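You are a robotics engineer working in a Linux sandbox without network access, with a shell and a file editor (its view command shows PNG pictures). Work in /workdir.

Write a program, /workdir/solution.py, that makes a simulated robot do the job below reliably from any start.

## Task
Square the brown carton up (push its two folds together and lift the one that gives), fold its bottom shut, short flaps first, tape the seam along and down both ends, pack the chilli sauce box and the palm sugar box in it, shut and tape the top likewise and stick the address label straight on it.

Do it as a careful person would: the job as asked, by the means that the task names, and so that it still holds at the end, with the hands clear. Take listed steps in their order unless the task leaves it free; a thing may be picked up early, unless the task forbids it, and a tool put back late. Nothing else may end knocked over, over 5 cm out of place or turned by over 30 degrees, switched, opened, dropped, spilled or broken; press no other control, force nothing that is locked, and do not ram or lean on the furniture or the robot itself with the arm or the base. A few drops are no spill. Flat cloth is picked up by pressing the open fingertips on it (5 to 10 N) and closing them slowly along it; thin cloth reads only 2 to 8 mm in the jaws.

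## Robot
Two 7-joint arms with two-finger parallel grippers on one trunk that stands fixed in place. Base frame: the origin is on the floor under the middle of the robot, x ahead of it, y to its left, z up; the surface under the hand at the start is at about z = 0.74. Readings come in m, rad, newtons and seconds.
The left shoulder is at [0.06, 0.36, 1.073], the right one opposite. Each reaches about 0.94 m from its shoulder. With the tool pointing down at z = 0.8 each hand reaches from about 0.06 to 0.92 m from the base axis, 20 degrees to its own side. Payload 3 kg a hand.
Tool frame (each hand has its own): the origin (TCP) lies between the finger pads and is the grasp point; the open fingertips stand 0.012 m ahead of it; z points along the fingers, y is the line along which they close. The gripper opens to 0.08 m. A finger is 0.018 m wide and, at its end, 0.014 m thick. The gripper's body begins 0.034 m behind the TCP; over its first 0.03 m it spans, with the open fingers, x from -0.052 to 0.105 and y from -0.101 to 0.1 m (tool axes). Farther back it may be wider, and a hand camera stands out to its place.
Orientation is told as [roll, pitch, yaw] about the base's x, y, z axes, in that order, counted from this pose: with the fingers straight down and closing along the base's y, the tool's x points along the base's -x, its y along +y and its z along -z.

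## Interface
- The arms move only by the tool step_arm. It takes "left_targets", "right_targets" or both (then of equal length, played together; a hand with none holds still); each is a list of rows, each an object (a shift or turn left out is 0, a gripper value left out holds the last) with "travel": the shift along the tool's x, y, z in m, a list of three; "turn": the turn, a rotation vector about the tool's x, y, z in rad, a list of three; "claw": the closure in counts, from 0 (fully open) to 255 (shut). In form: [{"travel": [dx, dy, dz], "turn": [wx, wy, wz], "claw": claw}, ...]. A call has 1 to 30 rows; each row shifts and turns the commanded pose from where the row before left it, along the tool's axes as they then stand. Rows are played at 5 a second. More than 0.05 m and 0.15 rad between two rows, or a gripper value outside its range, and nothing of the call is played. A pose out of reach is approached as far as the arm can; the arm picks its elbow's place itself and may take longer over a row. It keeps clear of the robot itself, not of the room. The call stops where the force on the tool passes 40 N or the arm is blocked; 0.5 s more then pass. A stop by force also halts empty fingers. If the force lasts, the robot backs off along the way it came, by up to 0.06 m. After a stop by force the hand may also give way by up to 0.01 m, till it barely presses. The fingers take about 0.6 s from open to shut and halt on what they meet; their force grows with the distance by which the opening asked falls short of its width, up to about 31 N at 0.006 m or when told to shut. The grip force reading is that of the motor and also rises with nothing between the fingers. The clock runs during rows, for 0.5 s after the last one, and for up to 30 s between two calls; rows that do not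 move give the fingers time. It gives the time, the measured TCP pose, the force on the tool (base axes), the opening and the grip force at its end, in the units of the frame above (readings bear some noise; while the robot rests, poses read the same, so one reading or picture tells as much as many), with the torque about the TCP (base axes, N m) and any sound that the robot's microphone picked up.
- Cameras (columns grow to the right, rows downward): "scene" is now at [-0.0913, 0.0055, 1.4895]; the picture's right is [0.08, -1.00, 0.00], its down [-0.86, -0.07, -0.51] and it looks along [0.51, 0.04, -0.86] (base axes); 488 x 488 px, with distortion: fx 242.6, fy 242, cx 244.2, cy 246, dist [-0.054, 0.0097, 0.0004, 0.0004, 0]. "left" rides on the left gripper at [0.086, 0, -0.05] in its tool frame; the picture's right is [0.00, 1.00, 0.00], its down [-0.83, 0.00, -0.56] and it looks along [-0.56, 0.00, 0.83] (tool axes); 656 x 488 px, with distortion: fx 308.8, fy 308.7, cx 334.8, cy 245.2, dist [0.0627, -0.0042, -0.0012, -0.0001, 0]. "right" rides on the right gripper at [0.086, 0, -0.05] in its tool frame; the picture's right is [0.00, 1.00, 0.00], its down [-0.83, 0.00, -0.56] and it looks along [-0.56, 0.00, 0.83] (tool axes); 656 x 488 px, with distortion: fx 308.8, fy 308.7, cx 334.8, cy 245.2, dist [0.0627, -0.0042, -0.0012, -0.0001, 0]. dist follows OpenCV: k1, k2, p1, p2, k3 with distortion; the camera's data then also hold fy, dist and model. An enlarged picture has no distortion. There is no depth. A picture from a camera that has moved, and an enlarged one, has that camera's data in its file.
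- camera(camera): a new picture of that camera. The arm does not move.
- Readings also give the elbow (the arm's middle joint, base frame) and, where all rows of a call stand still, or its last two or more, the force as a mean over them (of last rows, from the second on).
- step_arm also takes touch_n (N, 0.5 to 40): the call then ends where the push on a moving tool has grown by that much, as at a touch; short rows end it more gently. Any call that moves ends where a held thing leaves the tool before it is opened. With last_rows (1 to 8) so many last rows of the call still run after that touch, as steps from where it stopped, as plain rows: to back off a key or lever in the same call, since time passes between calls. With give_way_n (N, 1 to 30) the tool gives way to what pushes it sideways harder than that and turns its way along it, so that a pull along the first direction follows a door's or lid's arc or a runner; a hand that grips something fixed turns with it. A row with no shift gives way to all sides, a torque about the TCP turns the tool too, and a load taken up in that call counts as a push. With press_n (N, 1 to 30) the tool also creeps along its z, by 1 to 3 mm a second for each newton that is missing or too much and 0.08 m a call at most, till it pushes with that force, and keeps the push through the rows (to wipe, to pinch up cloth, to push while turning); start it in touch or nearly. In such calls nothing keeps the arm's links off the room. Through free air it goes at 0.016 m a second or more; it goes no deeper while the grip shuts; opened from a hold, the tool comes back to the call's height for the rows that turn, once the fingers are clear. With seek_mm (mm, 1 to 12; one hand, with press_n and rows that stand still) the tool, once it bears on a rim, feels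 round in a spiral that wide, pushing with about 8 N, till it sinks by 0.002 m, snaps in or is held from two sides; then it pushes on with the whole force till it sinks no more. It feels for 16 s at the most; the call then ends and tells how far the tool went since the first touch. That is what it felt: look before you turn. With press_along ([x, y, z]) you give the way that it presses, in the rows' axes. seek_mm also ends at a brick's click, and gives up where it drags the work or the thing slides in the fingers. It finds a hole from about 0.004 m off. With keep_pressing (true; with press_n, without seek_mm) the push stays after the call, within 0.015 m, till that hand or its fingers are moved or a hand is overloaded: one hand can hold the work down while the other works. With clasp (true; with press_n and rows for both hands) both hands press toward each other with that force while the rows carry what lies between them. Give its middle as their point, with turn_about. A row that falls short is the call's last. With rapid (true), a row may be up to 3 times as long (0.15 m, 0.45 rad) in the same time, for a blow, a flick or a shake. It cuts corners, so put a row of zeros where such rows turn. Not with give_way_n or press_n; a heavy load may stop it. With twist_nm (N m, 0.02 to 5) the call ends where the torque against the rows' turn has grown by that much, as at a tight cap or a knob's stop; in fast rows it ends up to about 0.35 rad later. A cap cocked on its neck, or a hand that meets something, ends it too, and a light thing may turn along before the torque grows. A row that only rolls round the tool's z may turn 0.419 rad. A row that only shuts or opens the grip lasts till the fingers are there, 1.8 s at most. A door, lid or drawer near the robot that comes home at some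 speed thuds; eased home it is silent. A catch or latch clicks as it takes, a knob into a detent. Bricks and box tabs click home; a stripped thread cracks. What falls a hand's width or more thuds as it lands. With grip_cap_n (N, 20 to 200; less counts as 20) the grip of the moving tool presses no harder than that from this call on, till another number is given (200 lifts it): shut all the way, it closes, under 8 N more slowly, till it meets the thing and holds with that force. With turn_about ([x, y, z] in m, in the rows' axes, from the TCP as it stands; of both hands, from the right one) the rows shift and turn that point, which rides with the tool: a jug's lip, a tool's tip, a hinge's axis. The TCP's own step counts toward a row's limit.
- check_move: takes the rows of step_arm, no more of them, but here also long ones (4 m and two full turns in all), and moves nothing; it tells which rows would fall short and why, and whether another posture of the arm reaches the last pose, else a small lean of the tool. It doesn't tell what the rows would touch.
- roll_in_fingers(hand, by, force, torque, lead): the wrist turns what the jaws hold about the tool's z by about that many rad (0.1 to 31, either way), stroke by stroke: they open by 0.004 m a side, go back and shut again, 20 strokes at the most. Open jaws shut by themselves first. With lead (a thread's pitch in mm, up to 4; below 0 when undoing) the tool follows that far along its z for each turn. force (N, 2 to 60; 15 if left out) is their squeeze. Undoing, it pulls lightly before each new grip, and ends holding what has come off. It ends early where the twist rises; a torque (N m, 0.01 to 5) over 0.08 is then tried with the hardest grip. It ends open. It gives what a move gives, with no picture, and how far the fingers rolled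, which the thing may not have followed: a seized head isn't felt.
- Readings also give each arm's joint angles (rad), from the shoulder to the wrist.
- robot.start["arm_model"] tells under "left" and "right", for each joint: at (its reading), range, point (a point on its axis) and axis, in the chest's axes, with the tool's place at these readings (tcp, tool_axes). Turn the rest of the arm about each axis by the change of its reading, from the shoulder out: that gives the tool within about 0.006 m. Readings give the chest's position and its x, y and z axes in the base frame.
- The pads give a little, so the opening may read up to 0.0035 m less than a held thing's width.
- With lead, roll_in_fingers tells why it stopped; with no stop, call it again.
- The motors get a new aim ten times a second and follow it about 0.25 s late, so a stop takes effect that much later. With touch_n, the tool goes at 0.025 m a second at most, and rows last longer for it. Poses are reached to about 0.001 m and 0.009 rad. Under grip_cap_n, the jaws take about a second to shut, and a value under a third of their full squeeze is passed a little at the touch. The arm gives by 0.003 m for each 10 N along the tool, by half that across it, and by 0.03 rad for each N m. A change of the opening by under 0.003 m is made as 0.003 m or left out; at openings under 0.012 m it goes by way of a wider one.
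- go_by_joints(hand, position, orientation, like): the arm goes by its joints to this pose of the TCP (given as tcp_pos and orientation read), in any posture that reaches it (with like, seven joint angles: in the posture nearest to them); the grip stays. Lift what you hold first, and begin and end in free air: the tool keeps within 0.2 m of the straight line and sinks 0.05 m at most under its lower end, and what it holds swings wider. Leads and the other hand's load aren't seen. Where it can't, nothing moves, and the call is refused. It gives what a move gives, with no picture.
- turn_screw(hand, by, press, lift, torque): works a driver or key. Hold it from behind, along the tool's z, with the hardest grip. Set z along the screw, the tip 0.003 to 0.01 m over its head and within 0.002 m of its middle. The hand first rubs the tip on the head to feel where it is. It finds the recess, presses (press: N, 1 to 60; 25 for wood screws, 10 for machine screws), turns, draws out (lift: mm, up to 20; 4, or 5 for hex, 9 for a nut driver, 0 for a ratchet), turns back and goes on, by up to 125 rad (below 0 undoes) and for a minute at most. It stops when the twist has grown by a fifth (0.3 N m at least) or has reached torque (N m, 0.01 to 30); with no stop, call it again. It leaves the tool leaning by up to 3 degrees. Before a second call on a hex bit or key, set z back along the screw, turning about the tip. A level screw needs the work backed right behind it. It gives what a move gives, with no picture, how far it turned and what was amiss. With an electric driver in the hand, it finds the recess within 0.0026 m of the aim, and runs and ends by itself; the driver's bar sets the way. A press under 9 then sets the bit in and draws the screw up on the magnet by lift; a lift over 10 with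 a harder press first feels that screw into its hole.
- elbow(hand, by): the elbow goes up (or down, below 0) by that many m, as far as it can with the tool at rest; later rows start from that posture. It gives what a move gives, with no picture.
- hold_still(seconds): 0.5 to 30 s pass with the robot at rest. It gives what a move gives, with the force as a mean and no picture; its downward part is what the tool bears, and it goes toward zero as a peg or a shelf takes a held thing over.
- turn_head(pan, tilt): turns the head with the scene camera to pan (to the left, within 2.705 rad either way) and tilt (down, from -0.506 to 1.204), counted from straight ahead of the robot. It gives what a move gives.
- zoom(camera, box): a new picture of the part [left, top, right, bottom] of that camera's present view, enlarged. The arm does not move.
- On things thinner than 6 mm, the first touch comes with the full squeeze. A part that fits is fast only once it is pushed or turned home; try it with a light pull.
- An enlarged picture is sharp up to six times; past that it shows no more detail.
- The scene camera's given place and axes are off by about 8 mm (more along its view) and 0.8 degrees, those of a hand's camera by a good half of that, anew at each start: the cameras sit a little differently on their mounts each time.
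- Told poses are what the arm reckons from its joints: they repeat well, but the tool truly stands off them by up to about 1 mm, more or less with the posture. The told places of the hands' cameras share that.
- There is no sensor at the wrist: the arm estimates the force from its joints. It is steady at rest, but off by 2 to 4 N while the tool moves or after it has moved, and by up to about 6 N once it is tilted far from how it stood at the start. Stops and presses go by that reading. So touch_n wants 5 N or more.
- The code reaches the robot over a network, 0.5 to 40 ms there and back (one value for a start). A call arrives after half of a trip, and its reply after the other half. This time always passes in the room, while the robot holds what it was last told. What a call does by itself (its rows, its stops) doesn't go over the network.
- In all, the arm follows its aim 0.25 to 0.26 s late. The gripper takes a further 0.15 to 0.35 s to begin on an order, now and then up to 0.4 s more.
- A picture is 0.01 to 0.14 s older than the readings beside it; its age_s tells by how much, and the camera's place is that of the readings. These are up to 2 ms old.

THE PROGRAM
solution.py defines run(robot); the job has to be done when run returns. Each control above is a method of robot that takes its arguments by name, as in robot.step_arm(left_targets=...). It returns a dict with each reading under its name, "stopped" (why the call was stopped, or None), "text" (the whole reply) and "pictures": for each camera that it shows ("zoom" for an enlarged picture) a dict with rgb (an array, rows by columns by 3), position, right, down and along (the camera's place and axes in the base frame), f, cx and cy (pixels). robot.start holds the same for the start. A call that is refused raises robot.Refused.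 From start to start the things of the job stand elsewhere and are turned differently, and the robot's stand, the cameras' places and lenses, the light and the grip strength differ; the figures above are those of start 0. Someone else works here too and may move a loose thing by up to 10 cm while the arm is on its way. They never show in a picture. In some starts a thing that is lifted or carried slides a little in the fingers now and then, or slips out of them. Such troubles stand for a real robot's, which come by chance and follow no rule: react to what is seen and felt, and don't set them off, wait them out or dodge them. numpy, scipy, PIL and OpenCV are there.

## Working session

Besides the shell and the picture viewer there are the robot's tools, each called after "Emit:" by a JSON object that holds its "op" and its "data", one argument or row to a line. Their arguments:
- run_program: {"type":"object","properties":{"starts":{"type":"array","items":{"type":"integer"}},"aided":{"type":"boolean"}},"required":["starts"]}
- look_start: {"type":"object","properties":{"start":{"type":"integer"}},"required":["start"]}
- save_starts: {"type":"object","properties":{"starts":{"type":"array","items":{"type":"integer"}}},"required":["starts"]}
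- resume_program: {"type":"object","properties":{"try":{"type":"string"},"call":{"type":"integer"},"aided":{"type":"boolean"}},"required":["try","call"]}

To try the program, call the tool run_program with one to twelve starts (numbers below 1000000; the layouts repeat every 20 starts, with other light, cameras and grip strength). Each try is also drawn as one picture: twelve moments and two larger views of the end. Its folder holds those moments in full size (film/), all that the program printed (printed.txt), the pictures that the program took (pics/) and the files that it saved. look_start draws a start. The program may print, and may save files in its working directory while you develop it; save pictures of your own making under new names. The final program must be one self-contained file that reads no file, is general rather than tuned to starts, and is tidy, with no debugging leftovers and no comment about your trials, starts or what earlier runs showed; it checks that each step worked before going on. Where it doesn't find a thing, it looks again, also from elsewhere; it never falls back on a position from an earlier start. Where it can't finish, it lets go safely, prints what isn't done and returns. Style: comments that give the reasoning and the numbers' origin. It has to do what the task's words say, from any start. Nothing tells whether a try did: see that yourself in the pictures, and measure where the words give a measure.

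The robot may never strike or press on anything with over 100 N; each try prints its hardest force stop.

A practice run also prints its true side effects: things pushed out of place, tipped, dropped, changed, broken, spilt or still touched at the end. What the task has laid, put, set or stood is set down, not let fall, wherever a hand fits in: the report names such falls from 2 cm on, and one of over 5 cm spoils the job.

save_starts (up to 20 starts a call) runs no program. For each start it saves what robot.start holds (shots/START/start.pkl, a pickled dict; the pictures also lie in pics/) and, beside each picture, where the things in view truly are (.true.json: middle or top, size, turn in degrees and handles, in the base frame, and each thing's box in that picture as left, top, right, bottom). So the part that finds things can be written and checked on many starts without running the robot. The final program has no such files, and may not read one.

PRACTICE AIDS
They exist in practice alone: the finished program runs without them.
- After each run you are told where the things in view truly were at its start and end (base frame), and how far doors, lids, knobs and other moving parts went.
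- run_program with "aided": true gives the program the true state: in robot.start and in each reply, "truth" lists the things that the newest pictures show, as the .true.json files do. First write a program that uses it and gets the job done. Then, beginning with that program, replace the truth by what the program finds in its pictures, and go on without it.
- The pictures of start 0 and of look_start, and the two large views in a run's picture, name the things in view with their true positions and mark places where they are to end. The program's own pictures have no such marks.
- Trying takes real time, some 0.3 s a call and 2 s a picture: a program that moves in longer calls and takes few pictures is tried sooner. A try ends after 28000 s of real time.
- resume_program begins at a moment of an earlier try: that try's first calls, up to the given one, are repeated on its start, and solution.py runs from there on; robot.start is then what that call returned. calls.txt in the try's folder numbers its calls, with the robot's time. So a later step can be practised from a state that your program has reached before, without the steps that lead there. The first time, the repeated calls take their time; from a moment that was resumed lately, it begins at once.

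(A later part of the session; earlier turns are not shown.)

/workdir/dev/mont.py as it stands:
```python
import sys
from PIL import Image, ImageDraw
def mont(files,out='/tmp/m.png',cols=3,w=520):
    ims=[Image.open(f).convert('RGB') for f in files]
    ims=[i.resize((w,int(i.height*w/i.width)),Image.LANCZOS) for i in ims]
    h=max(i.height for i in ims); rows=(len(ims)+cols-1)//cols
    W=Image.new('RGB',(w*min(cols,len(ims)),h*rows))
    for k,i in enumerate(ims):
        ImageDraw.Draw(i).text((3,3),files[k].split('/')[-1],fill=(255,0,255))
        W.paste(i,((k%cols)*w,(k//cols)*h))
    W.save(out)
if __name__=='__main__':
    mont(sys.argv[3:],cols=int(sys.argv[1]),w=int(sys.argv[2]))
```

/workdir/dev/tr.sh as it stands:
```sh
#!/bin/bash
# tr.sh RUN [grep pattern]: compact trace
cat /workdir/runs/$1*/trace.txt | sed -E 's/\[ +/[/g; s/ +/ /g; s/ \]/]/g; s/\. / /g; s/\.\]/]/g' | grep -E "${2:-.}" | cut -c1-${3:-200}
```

Emit:
{"op": "run_program", "data": {
  "starts": [204,219,206,200,218,211,212,214],
  "aided": true
}}

```text
start 204: the program ran to its end; ended at 957 s after 559 calls; force stops 1, the hardest at 54 N; side effects: none; picture: runs/095_start204/film.png
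truly, at the start (base frame, m): brown carton middle [0.605, -0.145, 0.742], turned -90.0 degrees; chilli sauce box middle [0.504, 0.037, 0.775], turned -7.0 degrees; brown carton inside top [0.56, -0.145, 0.828], turned -90.0 degrees; palm sugar box middle [0.49, 0.192, 0.765], turned -154.0 degrees; address label middle [0.725, 0.105, 0.815], turned -90.0 degrees; brown carton back bottom flap middle [0.511, -0.315, 0.752], turned to 0.0 degrees (shut 90.0, open 0.0); label feeder middle [0.751, 0.105, 0.777], turned -90.0 degrees; brown carton back wall middle [0.605, -0.315, 0.752], turned to 178.0 degrees (shut 90.0, open 0.0); brown carton front bottom flap middle [0.511, -0.145, 0.742], turned to 0.0 degrees (shut 90.0, open 0.0); brown carton left bottom flap middle [0.515, -0.11, 0.749], turned to 0.0 degrees (shut 90.0, open 0.0); brown carton left wall middle [0.605, -0.11, 0.749], turned to 2.0 degrees (shut 90.0, open 0.0); brown carton back top flap middle [0.699, -0.315, 0.752], turned to 0.0 degrees (shut 90.0, open 0.0); brown carton front top flap middle [0.699, -0.145, 0.742], turned to 0.0 degrees (shut 90.0, open 0.0); brown carton left top flap middle [0.695, -0.11, 0.749], turned to 0.0 degrees (shut 90.0, open 0.0)
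truly, at the end (base frame, m): brown carton middle [0.639, -0.073, 0.792], turned -77.0 degrees; address label middle [0.6, -0.094, 0.846], turned -167.0 degrees; red tape gun middle [0.63, -0.572, 0.769], turned 9.0 degrees; brown carton left wall middle [0.527, 0.024, 0.792], turned to 87.9 degrees (shut 90.0, open 0.0); brown carton left top flap middle [0.539, -0.018, 0.839], turned to 89.7 degrees (shut 90.0, open 0.0)
truly, parts that move: brown carton back bottom flap turns from 90 (shut) to 0 (open) degrees: 0 at the start, -90.1 to 90 on the way, 90 at the end; brown carton back wall turns from 90 (shut) to 0 (open) degrees: 178 at the start, 45 to 178 on the way, 92.2 at the end; brown carton front bottom flap turns from 90 (shut) to 0 (open) degrees: 0 at the start, -1.9 to 90 on the way, 90 at the end; brown carton left bottom flap turns from 90 (shut) to 0 (open) degrees: 0 at the start, 0 to 89.8 on the way, 89.7 at the end; brown carton left wall turns from 90 (shut) to 0 (open) degrees: 2 at the start, 2 to 135 on the way, 87.9 at the end; brown carton back top flap turns from 90 (shut) to 0 (open) degrees: 0 at the start, -89.2 to 90.3 on the way, 89.9 at the end; brown carton front top flap turns from 90 (shut) to 0 (open) degrees: 0 at the start, -89.7 to 90.3 on the way, 90 at the end; brown carton left top flap turns from 90 (shut) to 0 (open) degrees: 0 at the start, 0 to 90 on the way, 89.7 at the end
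SPY 75 make_room park_box:1236 stopped in row 5 (left hand): the held thing left the tool; the commanded pose is now the measured one []
SPY 373 strip fetch_gun:1441 stopped in row 6 (right hand): the held thing left the tool; the commanded pose is now the measured one []
TAPE NOT SEEN 397
label slant None
SPY 554  take_label:1285 stopped in row 6 (left hand): the force on the tool passed its limit at 54 N (the readings are from after the stop); the commanded pose is now the measured one ['stops so far: 1, the hardest at 54 N']
TROUBLE call 554 stopped in row 6 (left hand): the force on the tool passed its limit at 54 N (the readings are from after the stop); the commanded pose is now the measured one [('stick_label', 1481), ('take_label', 1285), ('go', 211), ('move', 176), ('take', 191)]

start 219: the program ran to its end; ended at 570 s after 317 calls; force stops 0; side effects: none; picture: runs/095_start219/film.png
truly, at the start (base frame, m): brown carton middle [0.515, -0.264, 0.742], turned -78.0 degrees; chilli sauce box middle [0.398, -0.048, 0.775], turned -37.0 degrees; brown carton inside top [0.471, -0.273, 0.828], turned -78.0 degrees; palm sugar box middle [0.468, 0.144, 0.765], turned -18.0 degrees; address label middle [0.556, 0.016, 0.815], turned -86.0 degrees; brown carton back wall middle [0.549, -0.43, 0.752], turned to 178.0 degrees (shut 90.0, open 0.0); label feeder middle [0.582, 0.018, 0.777], turned -86.0 degrees; brown carton back bottom flap middle [0.457, -0.449, 0.752], turned to 0.0 degrees (shut 90.0, open 0.0); brown carton back top flap middle [0.641, -0.412, 0.752], turned to 0.0 degrees (shut 90.0, open 0.0); brown carton left wall middle [0.508, -0.23, 0.749], turned to 2.0 degrees (shut 90.0, open 0.0); brown carton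 front bottom flap middle [0.423, -0.283, 0.742], turned to 0.0 degrees (shut 90.0, open 0.0); brown carton left bottom flap middle [0.42, -0.248, 0.749], turned to 0.0 degrees (shut 90.0, open 0.0); brown carton front top flap middle [0.607, -0.245, 0.742], turned to 0.0 degrees (shut 90.0, open 0.0); brown carton left top flap middle [0.596, -0.212, 0.749], turned to 0.0 degrees (shut 90.0, open 0.0); red tape gun middle [0.522, -0.624, 0.769], turned 13.0 degrees; leaflet middle [0.83, -0.257, 0.873], turned -77.0 degrees
truly, at the end (base frame, m): brown carton middle [0.379, -0.273, 0.792], turned 109.0 degrees; chilli sauce box middle [0.515, -0.244, 0.782], turned -71.0 degrees; brown carton inside top [0.462, -0.245, 0.748], turned 109.0 degrees; palm sugar box middle [0.429, -0.274, 0.772], turned -71.0 degrees; address label middle [0.556, 0.016, 0.815], turned -86.0 degrees; brown carton left top flap middle [0.484, -0.317, 0.84], turned to 88.8 degrees (shut 90.0, open 0.0); brown carton front top flap middle [0.411, -0.262, 0.87], turned to 50.6 degrees (shut 90.0, open 0.0); brown carton left wall middle [0.5, -0.357, 0.792], turned to 87.8 degrees (shut 90.0, open 0.0); jar lid middle [0.565, 0.47, 0.755], turned -90.0 degrees; red tape gun middle [0.523, -0.626, 0.769], turned 11.0 degrees; brown carton back top flap middle [0.51, -0.221, 0.871], turned to 50.1 degrees (shut 90.0, open 0.0); jar lid middle [0.565, 0.56, 0.755], turned -90.0 degrees; brown carton left bottom flap middle [0.484, -0.317, 0.745], turned to 89.7 degrees (shut 90.0, open 0.0)
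truly, parts that move: brown carton back wall turns from 90 (shut) to 0 (open) degrees: 178 at the start, 45 to 178 on the way, 92.2 at the end; brown carton back bottom flap turns from 90 (shut) to 0 (open) degrees: 0 at the start, -88.5 to 90 on the way, 90 at the end; brown carton back top flap turns from 90 (shut) to 0 (open) degrees: 0 at the start, -88.5 to 87.5 on the way, 50.1 at the end; brown carton left wall turns from 90 (shut) to 0 (open) degrees: 2 at the start, 2 to 135 on the way, 87.8 at the end; brown carton front bottom flap turns from 90 (shut) to 0 (open) degrees: 0 at the start, -1.7 to 90 on the way, 90 at the end; brown carton left bottom flap turns from 90 (shut) to 0 (open) degrees: 0 at the start, 0 to 89.7 on the way, 89.7 at the end; brown carton front top flap turns from 90 (shut) to 0 (open) degrees: 0 at the start, -87.8 to 87.9 on the way, 50.6 at the end; brown carton left top flap turns from 90 (shut) to 0 (open) degrees: 0 at the start, 0 to 89.7 on the way, 88.8 at the end
TROUBLE call 310 left hand out of reach, approached as far as the arm can: row 4 (row 4: joint 3, 5 at its end (1 is at the shoulder); short by 0.009 m and 0.122 rad) [('<lambda>', 1339), ('shut', 1403), ('shut_flaps', 1003), ('hold_seam', 1010), ('go', 211), ('move', 176), ('take', 193)]

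start 206: the program ran to its end; ended at 858 s after 474 calls; force stops 0; side effects: none; picture: runs/095_start206/film.png
truly, at the start (base frame, m): brown carton middle [0.711, -0.214, 0.742], turned -113.0 degrees; chilli sauce box middle [0.718, -0.005, 0.775], turned -163.0 degrees; brown carton inside top [0.67, -0.197, 0.828], turned -113.0 degrees; palm sugar box middle [0.581, 0.215, 0.765], turned 112.0 degrees; address label middle [0.756, 0.176, 0.815], turned -122.0 degrees; brown carton back bottom flap middle [0.558, -0.333, 0.752], turned to 0.0 degrees (shut 90.0, open 0.0); brown carton front bottom flap middle [0.625, -0.177, 0.742], turned to 0.0 degrees (shut 90.0, open 0.0); brown carton back wall middle [0.644, -0.37, 0.752], turned to 178.0 degrees (shut 90.0, open 0.0); brown carton left bottom flap middle [0.642, -0.146, 0.749], turned to 0.0 degrees (shut 90.0, open 0.0); brown carton left wall middle [0.725, -0.182, 0.749], turned to 2.0 degrees (shut 90.0, open 0.0); label feeder middle [0.778, 0.162, 0.777], turned -122.0 degrees; brown carton back top flap middle [0.73, -0.407, 0.752], turned to 0.0 degrees (shut 90.0, open 0.0); brown carton front top flap middle [0.797, -0.251, 0.742], turned to 0.0 degrees (shut 90.0, open 0.0); brown carton left top flap middle [0.808, -0.218, 0.749], turned to 0.0 degrees (shut 90.0, open 0.0)
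truly, at the end (base frame, m): brown carton middle [0.686, -0.058, 0.792], turned -77.0 degrees; address label middle [0.648, -0.075, 0.845], turned -166.0 degrees; brown carton left wall middle [0.574, 0.038, 0.792], turned to 88.4 degrees (shut 90.0, open 0.0); brown carton left top flap middle [0.585, -0.003, 0.839], turned to 89.7 degrees (shut 90.0, open 0.0)
truly, parts that move: brown carton back bottom flap turns from 90 (shut) to 0 (open) degrees: 0 at the start, -87.1 to 90 on the way, 90 at the end; brown carton front bottom flap turns from 90 (shut) to 0 (open) degrees: 0 at the start, -2.3 to 90 on the way, 90 at the end; brown carton back wall turns from 90 (shut) to 0 (open) degrees: 178 at the start, 45 to 178 on the way, 91.6 at the end; brown carton left bottom flap turns from 90 (shut) to 0 (open) degrees: 0 at the start, 0 to 89.7 on the way, 89.7 at the end; brown carton left wall turns from 90 (shut) to 0 (open) degrees: 2 at the start, 2 to 135 on the way, 88.4 at the end; brown carton back top flap turns from 90 (shut) to 0 (open) degrees: 0 at the start, -87.9 to 90 on the way, 89.8 at the end; brown carton front top flap turns from 90 (shut) to 0 (open) degrees: 0 at the start, -89.3 to 89.8 on the way, 89.7 at the end; brown carton left top flap turns from 90 (shut) to 0 (open) degrees: 0 at the start, 0 to 89.7 on the way, 89.7 at the end
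SPY 37 make_room park_box:1236 stopped in row 4 (left hand): the held thing left the tool; the commanded pose is now the measured one []
label slant 0.5048574640572383
done t=858 calls 474 real 1196

start 200: the program ran to its end; ended at 936 s after 533 calls; force stops 1, the hardest at 40 N; side effects: none; picture: runs/095_start200/film.png
truly, at the start (base frame, m): brown carton middle [0.43, -0.037, 0.742], turned -68.0 degrees; chilli sauce box middle [0.462, 0.191, 0.775], turned 8.0 degrees; brown carton inside top [0.388, -0.054, 0.828], turned -68.0 degrees; palm sugar box middle [0.472, 0.337, 0.765], turned -175.0 degrees; address label middle [0.646, 0.199, 0.815], turned -116.0 degrees; brown carton back top flap middle [0.581, -0.16, 0.752], turned to 0.0 degrees (shut 90.0, open 0.0); leaflet middle [0.78, -0.174, 0.873], turned -93.0 degrees; brown carton back wall middle [0.494, -0.195, 0.752], turned to 178.0 degrees (shut 90.0, open 0.0); brown carton back bottom flap middle [0.407, -0.23, 0.752], turned to 0.0 degrees (shut 90.0, open 0.0); brown carton front top flap middle [0.517, -0.002, 0.742], turned to 0.0 degrees (shut 90.0, open 0.0); brown carton left top flap middle [0.5, 0.029, 0.749], turned to 0.0 degrees (shut 90.0, open 0.0); brown carton left wall middle [0.417, -0.005, 0.749], turned to 2.0 degrees (shut 90.0, open 0.0); brown carton front bottom flap middle [0.343, -0.073, 0.742], turned to 0.0 degrees (shut 90.0, open 0.0); brown carton left bottom flap middle [0.333, -0.039, 0.749], turned to 0.0 degrees (shut 90.0, open 0.0); red tape gun middle [0.589, -0.509, 0.769], turned 16.0 degrees; label feeder middle [0.67, 0.188, 0.777], turned -116.0 degrees
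truly, at the end (base frame, m): brown carton middle [0.553, -0.059, 0.792], turned -78.0 degrees; address label middle [0.65, 0.199, 0.815], turned -116.0 degrees; red tape gun middle [0.595, -0.51, 0.769], turned 15.0 degrees; brown carton left wall middle [0.443, 0.039, 0.792], turned to 87.8 degrees (shut 90.0, open 0.0); brown carton left top flap middle [0.454, -0.003, 0.839], turned to 89.9 degrees (shut 90.0, open 0.0); label feeder middle [0.67, 0.187, 0.777], turned -116.0 degrees
truly, parts that move: brown carton back top flap turns from 90 (shut) to 0 (open) degrees: 0 at the start, -89.4 to 90.3 on the way, 90.1 at the end; brown carton back wall turns from 90 (shut) to 0 (open) degrees: 178 at the start, 45 to 178 on the way, 92.2 at the end; brown carton back bottom flap turns from 90 (shut) to 0 (open) degrees: 0 at the start, -88.1 to 90.1 on the way, 90 at the end; brown carton front top flap turns from 90 (shut) to 0 (open) degrees: 0 at the start, -89.9 to 90.3 on the way, 90.2 at the end; brown carton left top flap turns from 90 (shut) to 0 (open) degrees: 0 at the start, -0.6 to 90 on the way, 89.9 at the end; brown carton left wall turns from 90 (shut) to 0 (open) degrees: 2 at the start, 2 to 135 on the way, 87.8 at the end; brown carton front bottom flap turns from 90 (shut) to 0 (open) degrees: 0 at the start, -1.5 to 90 on the way, 90 at the end; brown carton left bottom flap turns from 90 (shut) to 0 (open) degrees: 0 at the start, 0 to 90 on the way, 89.7 at the end
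SPY 157 strip put_gun:1092 stopped in row 8 (right hand): the held thing left the tool; the commanded pose is now the measured one []
SPY 157 strip put_gun:1092 ['heard: thud']
SPY 232 lay_strip roll:1153 stopped in row 10 (right hand): the held thing left the tool; the commanded pose is now the measured one []
SPY 232 lay_strip roll:1153 ['heard: thud']
TAPE NOT SEEN 272
SPY 433 strip put_gun:1092 stopped in row 12 (right hand): the held thing left the tool; the commanded pose is now the measured one []
SPY 528  take_label:1287 stopped in row 1 (left hand): the force on the tool passed its limit at 40 N (the readings are from after the stop); the commanded pose is now the measured one ['stops so far: 1, the hardest at 40 N']
TROUBLE call 528 stopped in row 1 (left hand): the force on the tool passed its limit at 40 N (the readings are from after the stop); the commanded pose is now the measured one [('stick_label', 1481), ('take_label', 1287), ('grip', 221), ('take', 191)]

start 218: the program ran to its end; ended at 76 s after 67 calls; force stops 1, the hardest at 40 N; side effects: none; picture: runs/095_start218/film.png
truly, at the start (base frame, m): brown carton middle [0.559, -0.166, 0.742], turned -118.0 degrees; chilli sauce box middle [0.46, 0.091, 0.775], turned -13.0 degrees; brown carton inside top [0.52, -0.145, 0.828], turned -118.0 degrees; palm sugar box middle [0.57, 0.27, 0.765], turned -123.0 degrees; address label middle [0.625, 0.056, 0.815], turned -83.0 degrees; brown carton back wall middle [0.478, -0.315, 0.752], turned to 178.0 degrees (shut 90.0, open 0.0); brown carton front bottom flap middle [0.476, -0.121, 0.742], turned to 0.0 degrees (shut 90.0, open 0.0); brown carton left wall middle [0.576, -0.135, 0.749], turned to 2.0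 degrees (shut 90.0, open 0.0); brown carton back bottom flap middle [0.396, -0.271, 0.752], turned to 0.0 degrees (shut 90.0, open 0.0); brown carton left bottom flap middle [0.497, -0.092, 0.749], turned to 0.0 degrees (shut 90.0, open 0.0); brown carton front top flap middle [0.641, -0.211, 0.742], turned to 0.0 degrees (shut 90.0, open 0.0); brown carton back top flap middle [0.561, -0.36, 0.752], turned to 0.0 degrees (shut 90.0, open 0.0); brown carton left top flap middle [0.655, -0.178, 0.749], turned to 0.0 degrees (shut 90.0, open 0.0); label feeder middle [0.651, 0.059, 0.777], turned -83.0 degrees; leaflet middle [0.867, -0.207, 0.873], turned -80.0 degrees
truly, at the end (base frame, m): brown carton middle [0.488, -0.124, 0.742], turned -91.0 degrees; chilli sauce box middle [0.656, 0.181, 0.775], turned 0.0 degrees; brown carton inside top [0.444, -0.123, 0.828], turned -91.0 degrees; palm sugar box middle [0.57, 0.27, 0.765], turned -123.0 degrees; address label middle [0.625, 0.057, 0.815], turned -83.0 degrees; red tape gun middle [0.621, -0.539, 0.769], turned 3.0 degrees; jar lid middle [0.565, 0.57, 0.755], turned -90.0 degrees; brown carton right wall middle [0.486, -0.329, 0.745], turned to 2.0 degrees (shut 90.0, open 0.0); brown carton right bottom flap middle [0.396, -0.328, 0.745], turned to 0.1 degrees (shut 90.0, open 0.0)
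truly, parts that move: brown carton back wall turns from 90 (shut) to 0 (open) degrees: 178 at the start, 178 to 178 on the way, 178 at the end; brown carton front bottom flap turns from 90 (shut) to 0 (open) degrees: 0 at the start, 0 to 0.1 on the way, 0 at the end; brown carton left wall turns from 90 (shut) to 0 (open) degrees: 2 at the start, 2 to 2 on the way, 2 at the end; brown carton back bottom flap turns from 90 (shut) to 0 (open) degrees: 0 at the start, 0 to 0 on the way, 0 at the end; brown carton left bottom flap turns from 90 (shut) to 0 (open) degrees: 0 at the start, 0 to 0.3 on the way, 0.3 at the end; brown carton front top flap turns from 90 (shut) to 0 (open) degrees: 0 at the start, 0 to 0.1 on the way, 0.1 at the end; brown carton back top flap turns from 90 (shut) to 0 (open) degrees: 0 at the start, 0 to 0 on the way, 0 at the end; brown carton left top flap turns from 90 (shut) to 0 (open) degrees: 0 at the start, 0 to 0.2 on the way, 0.2 at the end
SPY 60 make_room slide_flat:769 stopped in row 12 (right hand): the force on the tool passed its limit at 40 N (the readings are from after the stop); the commanded pose is now the measured one ['stops so far: 1, the hardest at 40 N']
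TROUBLE call 60 stopped in row 12 (right hand): the force on the tool passed its limit at 40 N (the readings are from after the stop); the commanded pose is now the measured one [('prepare', 1354), ('make_room', 1381), ('slide_flat', 769), ('move', 176), ('take', 191)]

start 211: the program ran to its end; ended at 110 s after 96 calls; force stops 1, the hardest at 40 N; side effects: none; picture: runs/095_start211/film.png
truly, at the start (base frame, m): brown carton middle [0.553, -0.16, 0.742], turned -76.0 degrees; chilli sauce box middle [0.554, 0.027, 0.775], turned -5.0 degrees; brown carton inside top [0.51, -0.171, 0.828], turned -76.0 degrees; palm sugar box middle [0.564, 0.216, 0.765], turned -96.0 degrees; address label middle [0.763, 0.015, 0.815], turned -74.0 degrees; brown carton back bottom flap middle [0.503, -0.348, 0.752], turned to 0.0 degrees (shut 90.0, open 0.0); brown carton back wall middle [0.594, -0.325, 0.752], turned to 178.0 degrees (shut 90.0, open 0.0); brown carton front bottom flap middle [0.462, -0.183, 0.742], turned to 0.0 degrees (shut 90.0, open 0.0); brown carton left bottom flap middle [0.457, -0.148, 0.749], turned to 0.0 degrees (shut 90.0, open 0.0); brown carton left wall middle [0.545, -0.126, 0.749], turned to 2.0 degrees (shut 90.0, open 0.0); label feeder middle [0.788, 0.022, 0.777], turned -74.0 degrees; brown carton back top flap middle [0.685, -0.303, 0.752], turned to 0.0 degrees (shut 90.0, open 0.0); brown carton front top flap middle [0.644, -0.138, 0.742], turned to 0.0 degrees (shut 90.0, open 0.0); brown carton left top flap middle [0.632, -0.105, 0.749], turned to 0.0 degrees (shut 90.0, open 0.0); jar lid middle [0.665, 0.52, 0.755], turned -90.0 degrees
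truly, at the end (base frame, m): brown carton middle [0.551, -0.086, 0.742], turned -75.0 degrees; chilli sauce box middle [0.756, 0.129, 0.775], turned 15.0 degrees; brown carton inside top [0.508, -0.098, 0.829], turned -75.0 degrees; palm sugar box middle [0.677, 0.228, 0.765], turned -58.0 degrees; address label middle [0.764, 0.013, 0.815], turned -74.0 degrees
truly, parts that move: brown carton back bottom flap turns from 90 (shut) to 0 (open) degrees: 0 at the start, 0 to 0 on the way, 0 at the end; brown carton back wall turns from 90 (shut) to 0 (open) degrees: 178 at the start, 164.2 to 178 on the way, 177.8 at the end; brown carton front bottom flap turns from 90 (shut) to 0 (open) degrees: 0 at the start, -0.1 to 0.1 on the way, -0.1 at the end; brown carton left bottom flap turns from 90 (shut) to 0 (open) degrees: 0 at the start, 0 to 0.4 on the way, 0.4 at the end; brown carton left wall turns from 90 (shut) to 0 (open) degrees: 2 at the start, 2 to 15.8 on the way, 2.2 at the end; brown carton back top flap turns from 90 (shut) to 0 (open) degrees: 0 at the start, 0 to 0 on the way, -0 at the end; brown carton front top flap turns from 90 (shut) to 0 (open) degrees: 0 at the start, 0 to 0.2 on the way, 0.2 at the end; brown carton left top flap turns from 90 (shut) to 0 (open) degrees: 0 at the start, 0 to 0.1 on the way, 0.1 at the end
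SPY 89  open_sleeve:828 stopped in row 7 (right hand): the force on the tool passed its limit at 40 N (the readings are from after the stop); the commanded pose is now the measured one ['stops so far: 1, the hardest at 40 N']
TROUBLE call 89 stopped in row 7 (right hand): the force on the tool passed its limit at 40 N (the readings are from after the stop); the commanded pose is now the measured one [('square_up', 1394), ('open_sleeve', 828), ('move', 176), ('take', 191)]

start 212: the program ran to its end; ended at 852 s after 467 calls; force stops 0; side effects: none; picture: runs/095_start212/film.png
truly, at the start (base frame, m): brown carton middle [0.454, -0.207, 0.742], turned -97.0 degrees; chilli sauce box middle [0.461, -0.003, 0.775], turned 173.0 degrees; brown carton inside top [0.409, -0.202, 0.828], turned -97.0 degrees; palm sugar box middle [0.499, 0.156, 0.765], turned -67.0 degrees; address label middle [0.642, 0.071, 0.815], turned -115.0 degrees; brown carton back top flap middle [0.528, -0.387, 0.752], turned to 0.0 degrees (shut 90.0, open 0.0); brown carton front top flap middle [0.547, -0.218, 0.742], turned to 0.0 degrees (shut 90.0, open 0.0); brown carton left top flap middle [0.547, -0.182, 0.749], turned to 0.0 degrees (shut 90.0, open 0.0); brown carton back wall middle [0.434, -0.376, 0.752], turned to 178.0 degrees (shut 90.0, open 0.0); brown carton left wall middle [0.458, -0.172, 0.749], turned to 2.0 degrees (shut 90.0, open 0.0); leaflet middle [0.862, -0.32, 0.873], turned -85.0 degrees; red tape gun middle [0.569, -0.564, 0.769], turned 7.0 degrees; brown carton back bottom flap middle [0.341, -0.365, 0.752], turned to 0.0 degrees (shut 90.0, open 0.0); brown carton front bottom flap middle [0.361, -0.196, 0.742], turned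 to 0.0 degrees (shut 90.0, open 0.0); brown carton left bottom flap middle [0.368, -0.162, 0.749], turned to 0.0 degrees (shut 90.0, open 0.0); label feeder middle [0.665, 0.061, 0.777], turned -115.0 degrees
truly, at the end (base frame, m): brown carton middle [0.534, -0.059, 0.792], turned -71.0 degrees; address label middle [0.498, -0.082, 0.845], turned -161.0 degrees; red tape gun middle [0.577, -0.564, 0.769], turned 6.0 degrees; jar lid middle [0.565, 0.52, 0.755], turned -90.0 degrees; brown carton left wall middle [0.413, 0.026, 0.792], turned to 88.4 degrees (shut 90.0, open 0.0); brown carton left top flap middle [0.428, -0.015, 0.839], turned to 89.7 degrees (shut 90.0, open 0.0)
truly, parts that move: brown carton back top flap turns from 90 (shut) to 0 (open) degrees: 0 at the start, -89.2 to 90 on the way, 89.9 at the end; brown carton front top flap turns from 90 (shut) to 0 (open) degrees: 0 at the start, -89.8 to 90 on the way, 90 at the end; brown carton left top flap turns from 90 (shut) to 0 (open) degrees: 0 at the start, 0 to 89.8 on the way, 89.7 at the end; brown carton back wall turns from 90 (shut) to 0 (open) degrees: 178 at the start, 45 to 178 on the way, 91.6 at the end; brown carton left wall turns from 90 (shut) to 0 (open) degrees: 2 at the start, 2 to 135 on the way, 88.4 at the end; brown carton back bottom flap turns from 90 (shut) to 0 (open) degrees: 0 at the start, -89.7 to 90 on the way, 90 at the end; brown carton front bottom flap turns from 90 (shut) to 0 (open) degrees: 0 at the start, -1.8 to 90 on the way, 90 at the end; brown carton left bottom flap turns from 90 (shut) to 0 (open) degrees: 0 at the start, 0 to 89.7 on the way, 89.7 at the end
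label slant 0.3645584677882283
done t=852 calls 467 real 977

start 214: the program ran to its end; ended at 85 s after 77 calls; force stops 0; side effects: none; picture: runs/095_start214/film.png
truly, at the start (base frame, m): brown carton middle [0.586, -0.182, 0.742], turned -105.0 degrees; chilli sauce box middle [0.514, 0.034, 0.775], turned 23.0 degrees; brown carton inside top [0.543, -0.17, 0.828], turned -105.0 degrees; palm sugar box middle [0.476, 0.191, 0.765], turned -138.0 degrees; address label middle [0.704, 0.042, 0.815], turned -104.0 degrees; brown carton back wall middle [0.541, -0.345, 0.752], turned to 178.0 degrees (shut 90.0, open 0.0); brown carton back bottom flap middle [0.45, -0.321, 0.752], turned to 0.0 degrees (shut 90.0, open 0.0); brown carton back top flap middle [0.631, -0.37, 0.752], turned to 0.0 degrees (shut 90.0, open 0.0); brown carton front bottom flap middle [0.495, -0.157, 0.742], turned to 0.0 degrees (shut 90.0, open 0.0); brown carton left wall middle [0.595, -0.148, 0.749], turned to 2.0 degrees (shut 90.0, open 0.0); brown carton left bottom flap middle [0.508, -0.124, 0.749], turned to 0.0 degrees (shut 90.0, open 0.0); brown carton front top flap middle [0.676, -0.206, 0.742], turned to 0.0 degrees (shut 90.0, open 0.0); brown carton left top flap middle [0.682, -0.171, 0.749], turned to 0.0 degrees (shut 90.0, open 0.0); label feeder middle [0.73, 0.036, 0.777], turned -104.0 degrees; red tape gun middle [0.599, -0.651, 0.769], turned -16.0 degrees; jar lid middle [0.615, 0.52, 0.755], turned -90.0 degrees
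truly, at the end (base frame, m): brown carton middle [0.586, -0.182, 0.742], turned -105.0 degrees; chilli sauce box middle [0.706, 0.239, 0.775], turned -60.0 degrees; brown carton inside top [0.543, -0.17, 0.828], turned -105.0 degrees; palm sugar box middle [0.627, 0.224, 0.765], turned 119.0 degrees; address label middle [0.704, 0.042, 0.815], turned -104.0 degrees; brown carton right wall middle [0.531, -0.38, 0.745], turned to 2.0 degrees (shut 90.0, open 0.0); brown carton right bottom flap middle [0.445, -0.356, 0.745], turned to -0.0 degrees (shut 90.0, open 0.0); jar lid middle [0.615, 0.52, 0.755], turned -90.0 degrees; red tape gun middle [0.599, -0.651, 0.769], turned -16.0 degrees; brown carton back wall middle [0.541, -0.345, 0.752], turned to 178.0 degrees (shut 90.0, open 0.0); brown carton back bottom flap middle [0.45, -0.321, 0.752], turned to 0.0 degrees (shut 90.0, open 0.0); brown carton right top flap middle [0.618, -0.403, 0.745], turned to -0.0 degrees (shut 90.0, open 0.0)
truly, parts that move: brown carton back wall turns from 90 (shut) to 0 (open) degrees: 178 at the start, 178 to 178 on the way, 178 at the end; brown carton back bottom flap turns from 90 (shut) to 0 (open) degrees: 0 at the start, 0 to 0 on the way, 0 at the end; brown carton back top flap turns from 90 (shut) to 0 (open) degrees: 0 at the start, 0 to 0 on the way, 0 at the end; brown carton front bottom flap turns from 90 (shut) to 0 (open) degrees: 0 at the start, 0 to 0 on the way, 0 at the end; brown carton left wall turns from 90 (shut) to 0 (open) degrees: 2 at the start, 2 to 2 on the way, 2 at the end; brown carton left bottom flap turns from 90 (shut) to 0 (open) degrees: 0 at the start, 0 to 0 on the way, 0 at the end; brown carton front top flap turns from 90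 (shut) to 0 (open) degrees: 0 at the start, 0 to 0 on the way, 0 at the end; brown carton left top flap turns from 90 (shut) to 0 (open) degrees: 0 at the start, 0 to 0 on the way, 0 at the end
TROUBLE call 74 the chilli sauce box is not to be seen [('prepare', 1354), ('make_room', 1361), ('w', 1562), ('find', 645)]
```

```bash
cd /workdir/dev; ./tr.sh 095_start218 'slide_flat|# (find|work|cal)' 260 | tail -13; echo; ./tr.sh 095_start211 'take_folds|open_sleeve|# (find|work|cal)' 260 | tail -15; echo; ./tr.sh 095_start214 '# (find|work|cal|appr)' 200 | tail -12; cd ..; rm -f /tmp/m.png; python3 dev/mont.py 3 500 $(ls runs/095_start218/pics/*_zoom.png | tail -1) $(ls runs/095_start211/pics/*_zoom.png | tail -1) $(ls runs/095_start214/pics/*_zoom.png | tail -1) $(ls runs/095_start214/pics/*_left.png | tail -2) $(ls runs/095_start214/pics/*_zoom.png | tail -6 | head -1)
```

```text
# find chilli (0.4600, 0.0905, -12.7 deg) err 0.2 -0.5 0.3 0.95
# find palm (0.5702, 0.2698, 57.0 deg) err 0.1 0.3 -0.0 1.00
# work (0.4510, -0.0900, 15.0 deg)
# find carton (0.5180, -0.2407, -28.5 deg) err -1.1 -0.2 -0.5 1.00
# find gun (0.6230, -0.5412, 1.7 deg) err 1.9 -2.3 -1.3 0.39
# find label (0.6251, 0.0551, 7.0 deg) err -0.1 -0.9 -0.0 1.00
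# find chilli (0.6561, 0.1801, -0.4 deg) err 0.1 -0.9 -0.4 0.91
# find palm (0.5704, 0.2697, 57.2 deg) err 0.0 0.5 0.2 0.92
# work (0.4510, -0.0900, 15.0 deg)
57 57 step make_room slide_flat:768 l[0.529 -0.126 0.918] F[1 0 0] w0.0000 q[0.5 0.5 0.3 2 0.1 0.4 -0.6] r[0.478 -0.315 0.92] F[-0 -2 1] w0.0000 q[0.3 -0.2 -0.2 2.7 0.7 0.4 -1.6] 
58 59 step make_room slide_flat:768 l[0.528 -0.126 0.773] F[2 0 1] w0.0000 q[0.5 0.8 0.3 1.9 -0 0.2 -0.6] r[0.478 -0.314 0.775] F[-2 2 0] w0.0000 q[0.3 0.4 -0.1 2.5 1.5 0.3 -2.3] 
59 60 step make_room slide_flat:768 l[0.529 -0.125 0.765] F[-3 5 16] w0.0000 q[0.5 0.8 0.3 1.9 -0 0.2 -0.6] r[0.478 -0.315 0.767] F[-2 2 20] w0.0000 q[0.3 0.4 -0.1 2.5 1.5 0.3 -2.4] 
60 63 step make_room slide_flat:769 l[0.424 -0.086 0.766] F[-1 0 1] w0.0000 q[1.1 0.6 -0.1 2.3 0.3 -0.1 0] r[0.492 -0.274 0.768] F[0 -2 1] w0.0000 q[0.3 0.4 -0.1 2.5 1 0.5 -2.5] stopped in row 12 (right hand): the force on the tool passed its limit at 40 N (th

# find palm (0.6752, 0.2274, -57.8 deg) err -0.4 -1.8 0.2 1.00
# work (0.5510, -0.0800, 15.0 deg)
# find carton (0.5740, -0.1653, 15.6 deg) err -0.1 -0.2 0.6 1.00
# find gun (0.6869, -0.6498, 2.3 deg) 0.81
# find label (0.7634, 0.0125, 15.8 deg) err -0.7 -0.3 -0.2 1.00
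# find chilli (0.7552, 0.1280, 14.8 deg) err -1.1 -0.8 -0.2 0.99
# find palm (0.6754, 0.2276, -57.9 deg) err -0.5 -1.6 0.1 1.00
# work (0.5510, -0.0800, 15.0 deg)
83 89 step take_folds:814 l[0.515 0.048 0.919] F[-1 1 -0] w0.0598 q[0.4 0.3 0.2 2.1 -0.2 0.8 -0.6] r[0.633 -0.379 0.919] F[0 -1 1] w0.0598 q[-0.1 0.3 0.1 2.1 -0.1 0.7 -1.8] 
84 91 step take_folds:814 l[0.515 0.049 0.771] F[-0 1 1] w0.0598 q[0.4 0.6 0.2 2.1 -0.3 0.5 -0.5] r[0.633 -0.378 0.772] F[0 -1 2] w0.0598 q[-0.1 0.6 0 2.1 -0.2 0.4 -1.7] 
85 92 step take_folds:815 l[0.515 0.05 0.755] F[-1 -0 2] w0.0598 q[0.4 0.6 0.2 2.1 -0.3 0.5 -0.4] r[0.633 -0.379 0.755] F[1 -1 2] w0.0598 q[-0.1 0.6 0 2.1 -0.2 0.4 -1.7] 
86 94 step take_folds:818 l[0.519 0.04 0.754] F[-6 14 5] w0.0598 q[0.4 0.6 0.2 2.1 -0.3 0.5 -0.4] r[0.63 -0.37 0.756] F[5 -15 2] w0.0598 q[-0.1 0.6 0 2.1 -0.2 0.4 -1.7] 
87 95 step open_sleeve:828 l[0.518 0.04 0.771] F[-6 13 0] w0.0598 q[0.4 0.6 0.2 2.1 -0.3 0.6 -0.5] r[0.63 -0.37 0.756] F[5 -15 1] w0.0598 q[-0.1 0.6 0 2.1 -0.2 0.4 -1.7] 
88 97 step open_sleeve:828 l[0.52 0.036 0.804] F[-5 17 1] w0.0598 q[0.4 0.5 0.2 2.1 -0.2 0.5 -0.5] r[0.631 -0.374 0.755] F[5 -17 0] w0.0598 q[-0.1 0.6 0 2.1 -0.2 0.4 -1.7] 
89 99 step open_sleeve:828 l[0.522 0.027 0.832] F[-1 3 0] w0.0598 q[0.4 0.5 0.3 2.1 -0.2 0.6 -0.5] r[0.631 -0.376 0.753] F[3 -4 0] w0.0598 q[-0.1 0.6 0 2.1 -0.2 0.4 -1.7] stopped in row 7 (right hand): the force on the tool passed its limit at 40 N (the readin

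# work (0.5010, -0.0800, 15.0 deg)
# approach palm (0.4768, 0.1914, 41.8 deg) err -0.9 0.2 -0.2 0.88
# find carton (0.5638, -0.2633, -15.2 deg) err -0.4 0.7 -0.2 1.00
# find gun (0.6031, -0.6515, -16.2 deg) err 4.1 0.6 -0.2 0.28
# find label (0.7045, 0.0419, -13.5 deg) err 0.5 0.0 0.5 1.00
# find chilli (0.5148, 0.0339, 22.4 deg) err 0.7 -0.5 -0.6 0.99
# find palm (0.6308, 0.2255, -59.6 deg) err -0.3 0.5 0.4 1.00
# work (0.5010, -0.0800, 15.0 deg)
# approach chilli (0.5142, 0.0344, 22.6 deg) err 0.3 0.3 -0.4 0.99
# find carton (0.5638, -0.2632, -15.2 deg) err -0.5 0.8 -0.2 1.00
# find gun (0.6031, -0.6512, -16.2 deg) err 4.0 0.9 -0.2 0.27
# find label (0.7045, 0.0419, -13.5 deg) err 0.5 0.0 0.5 1.00
```

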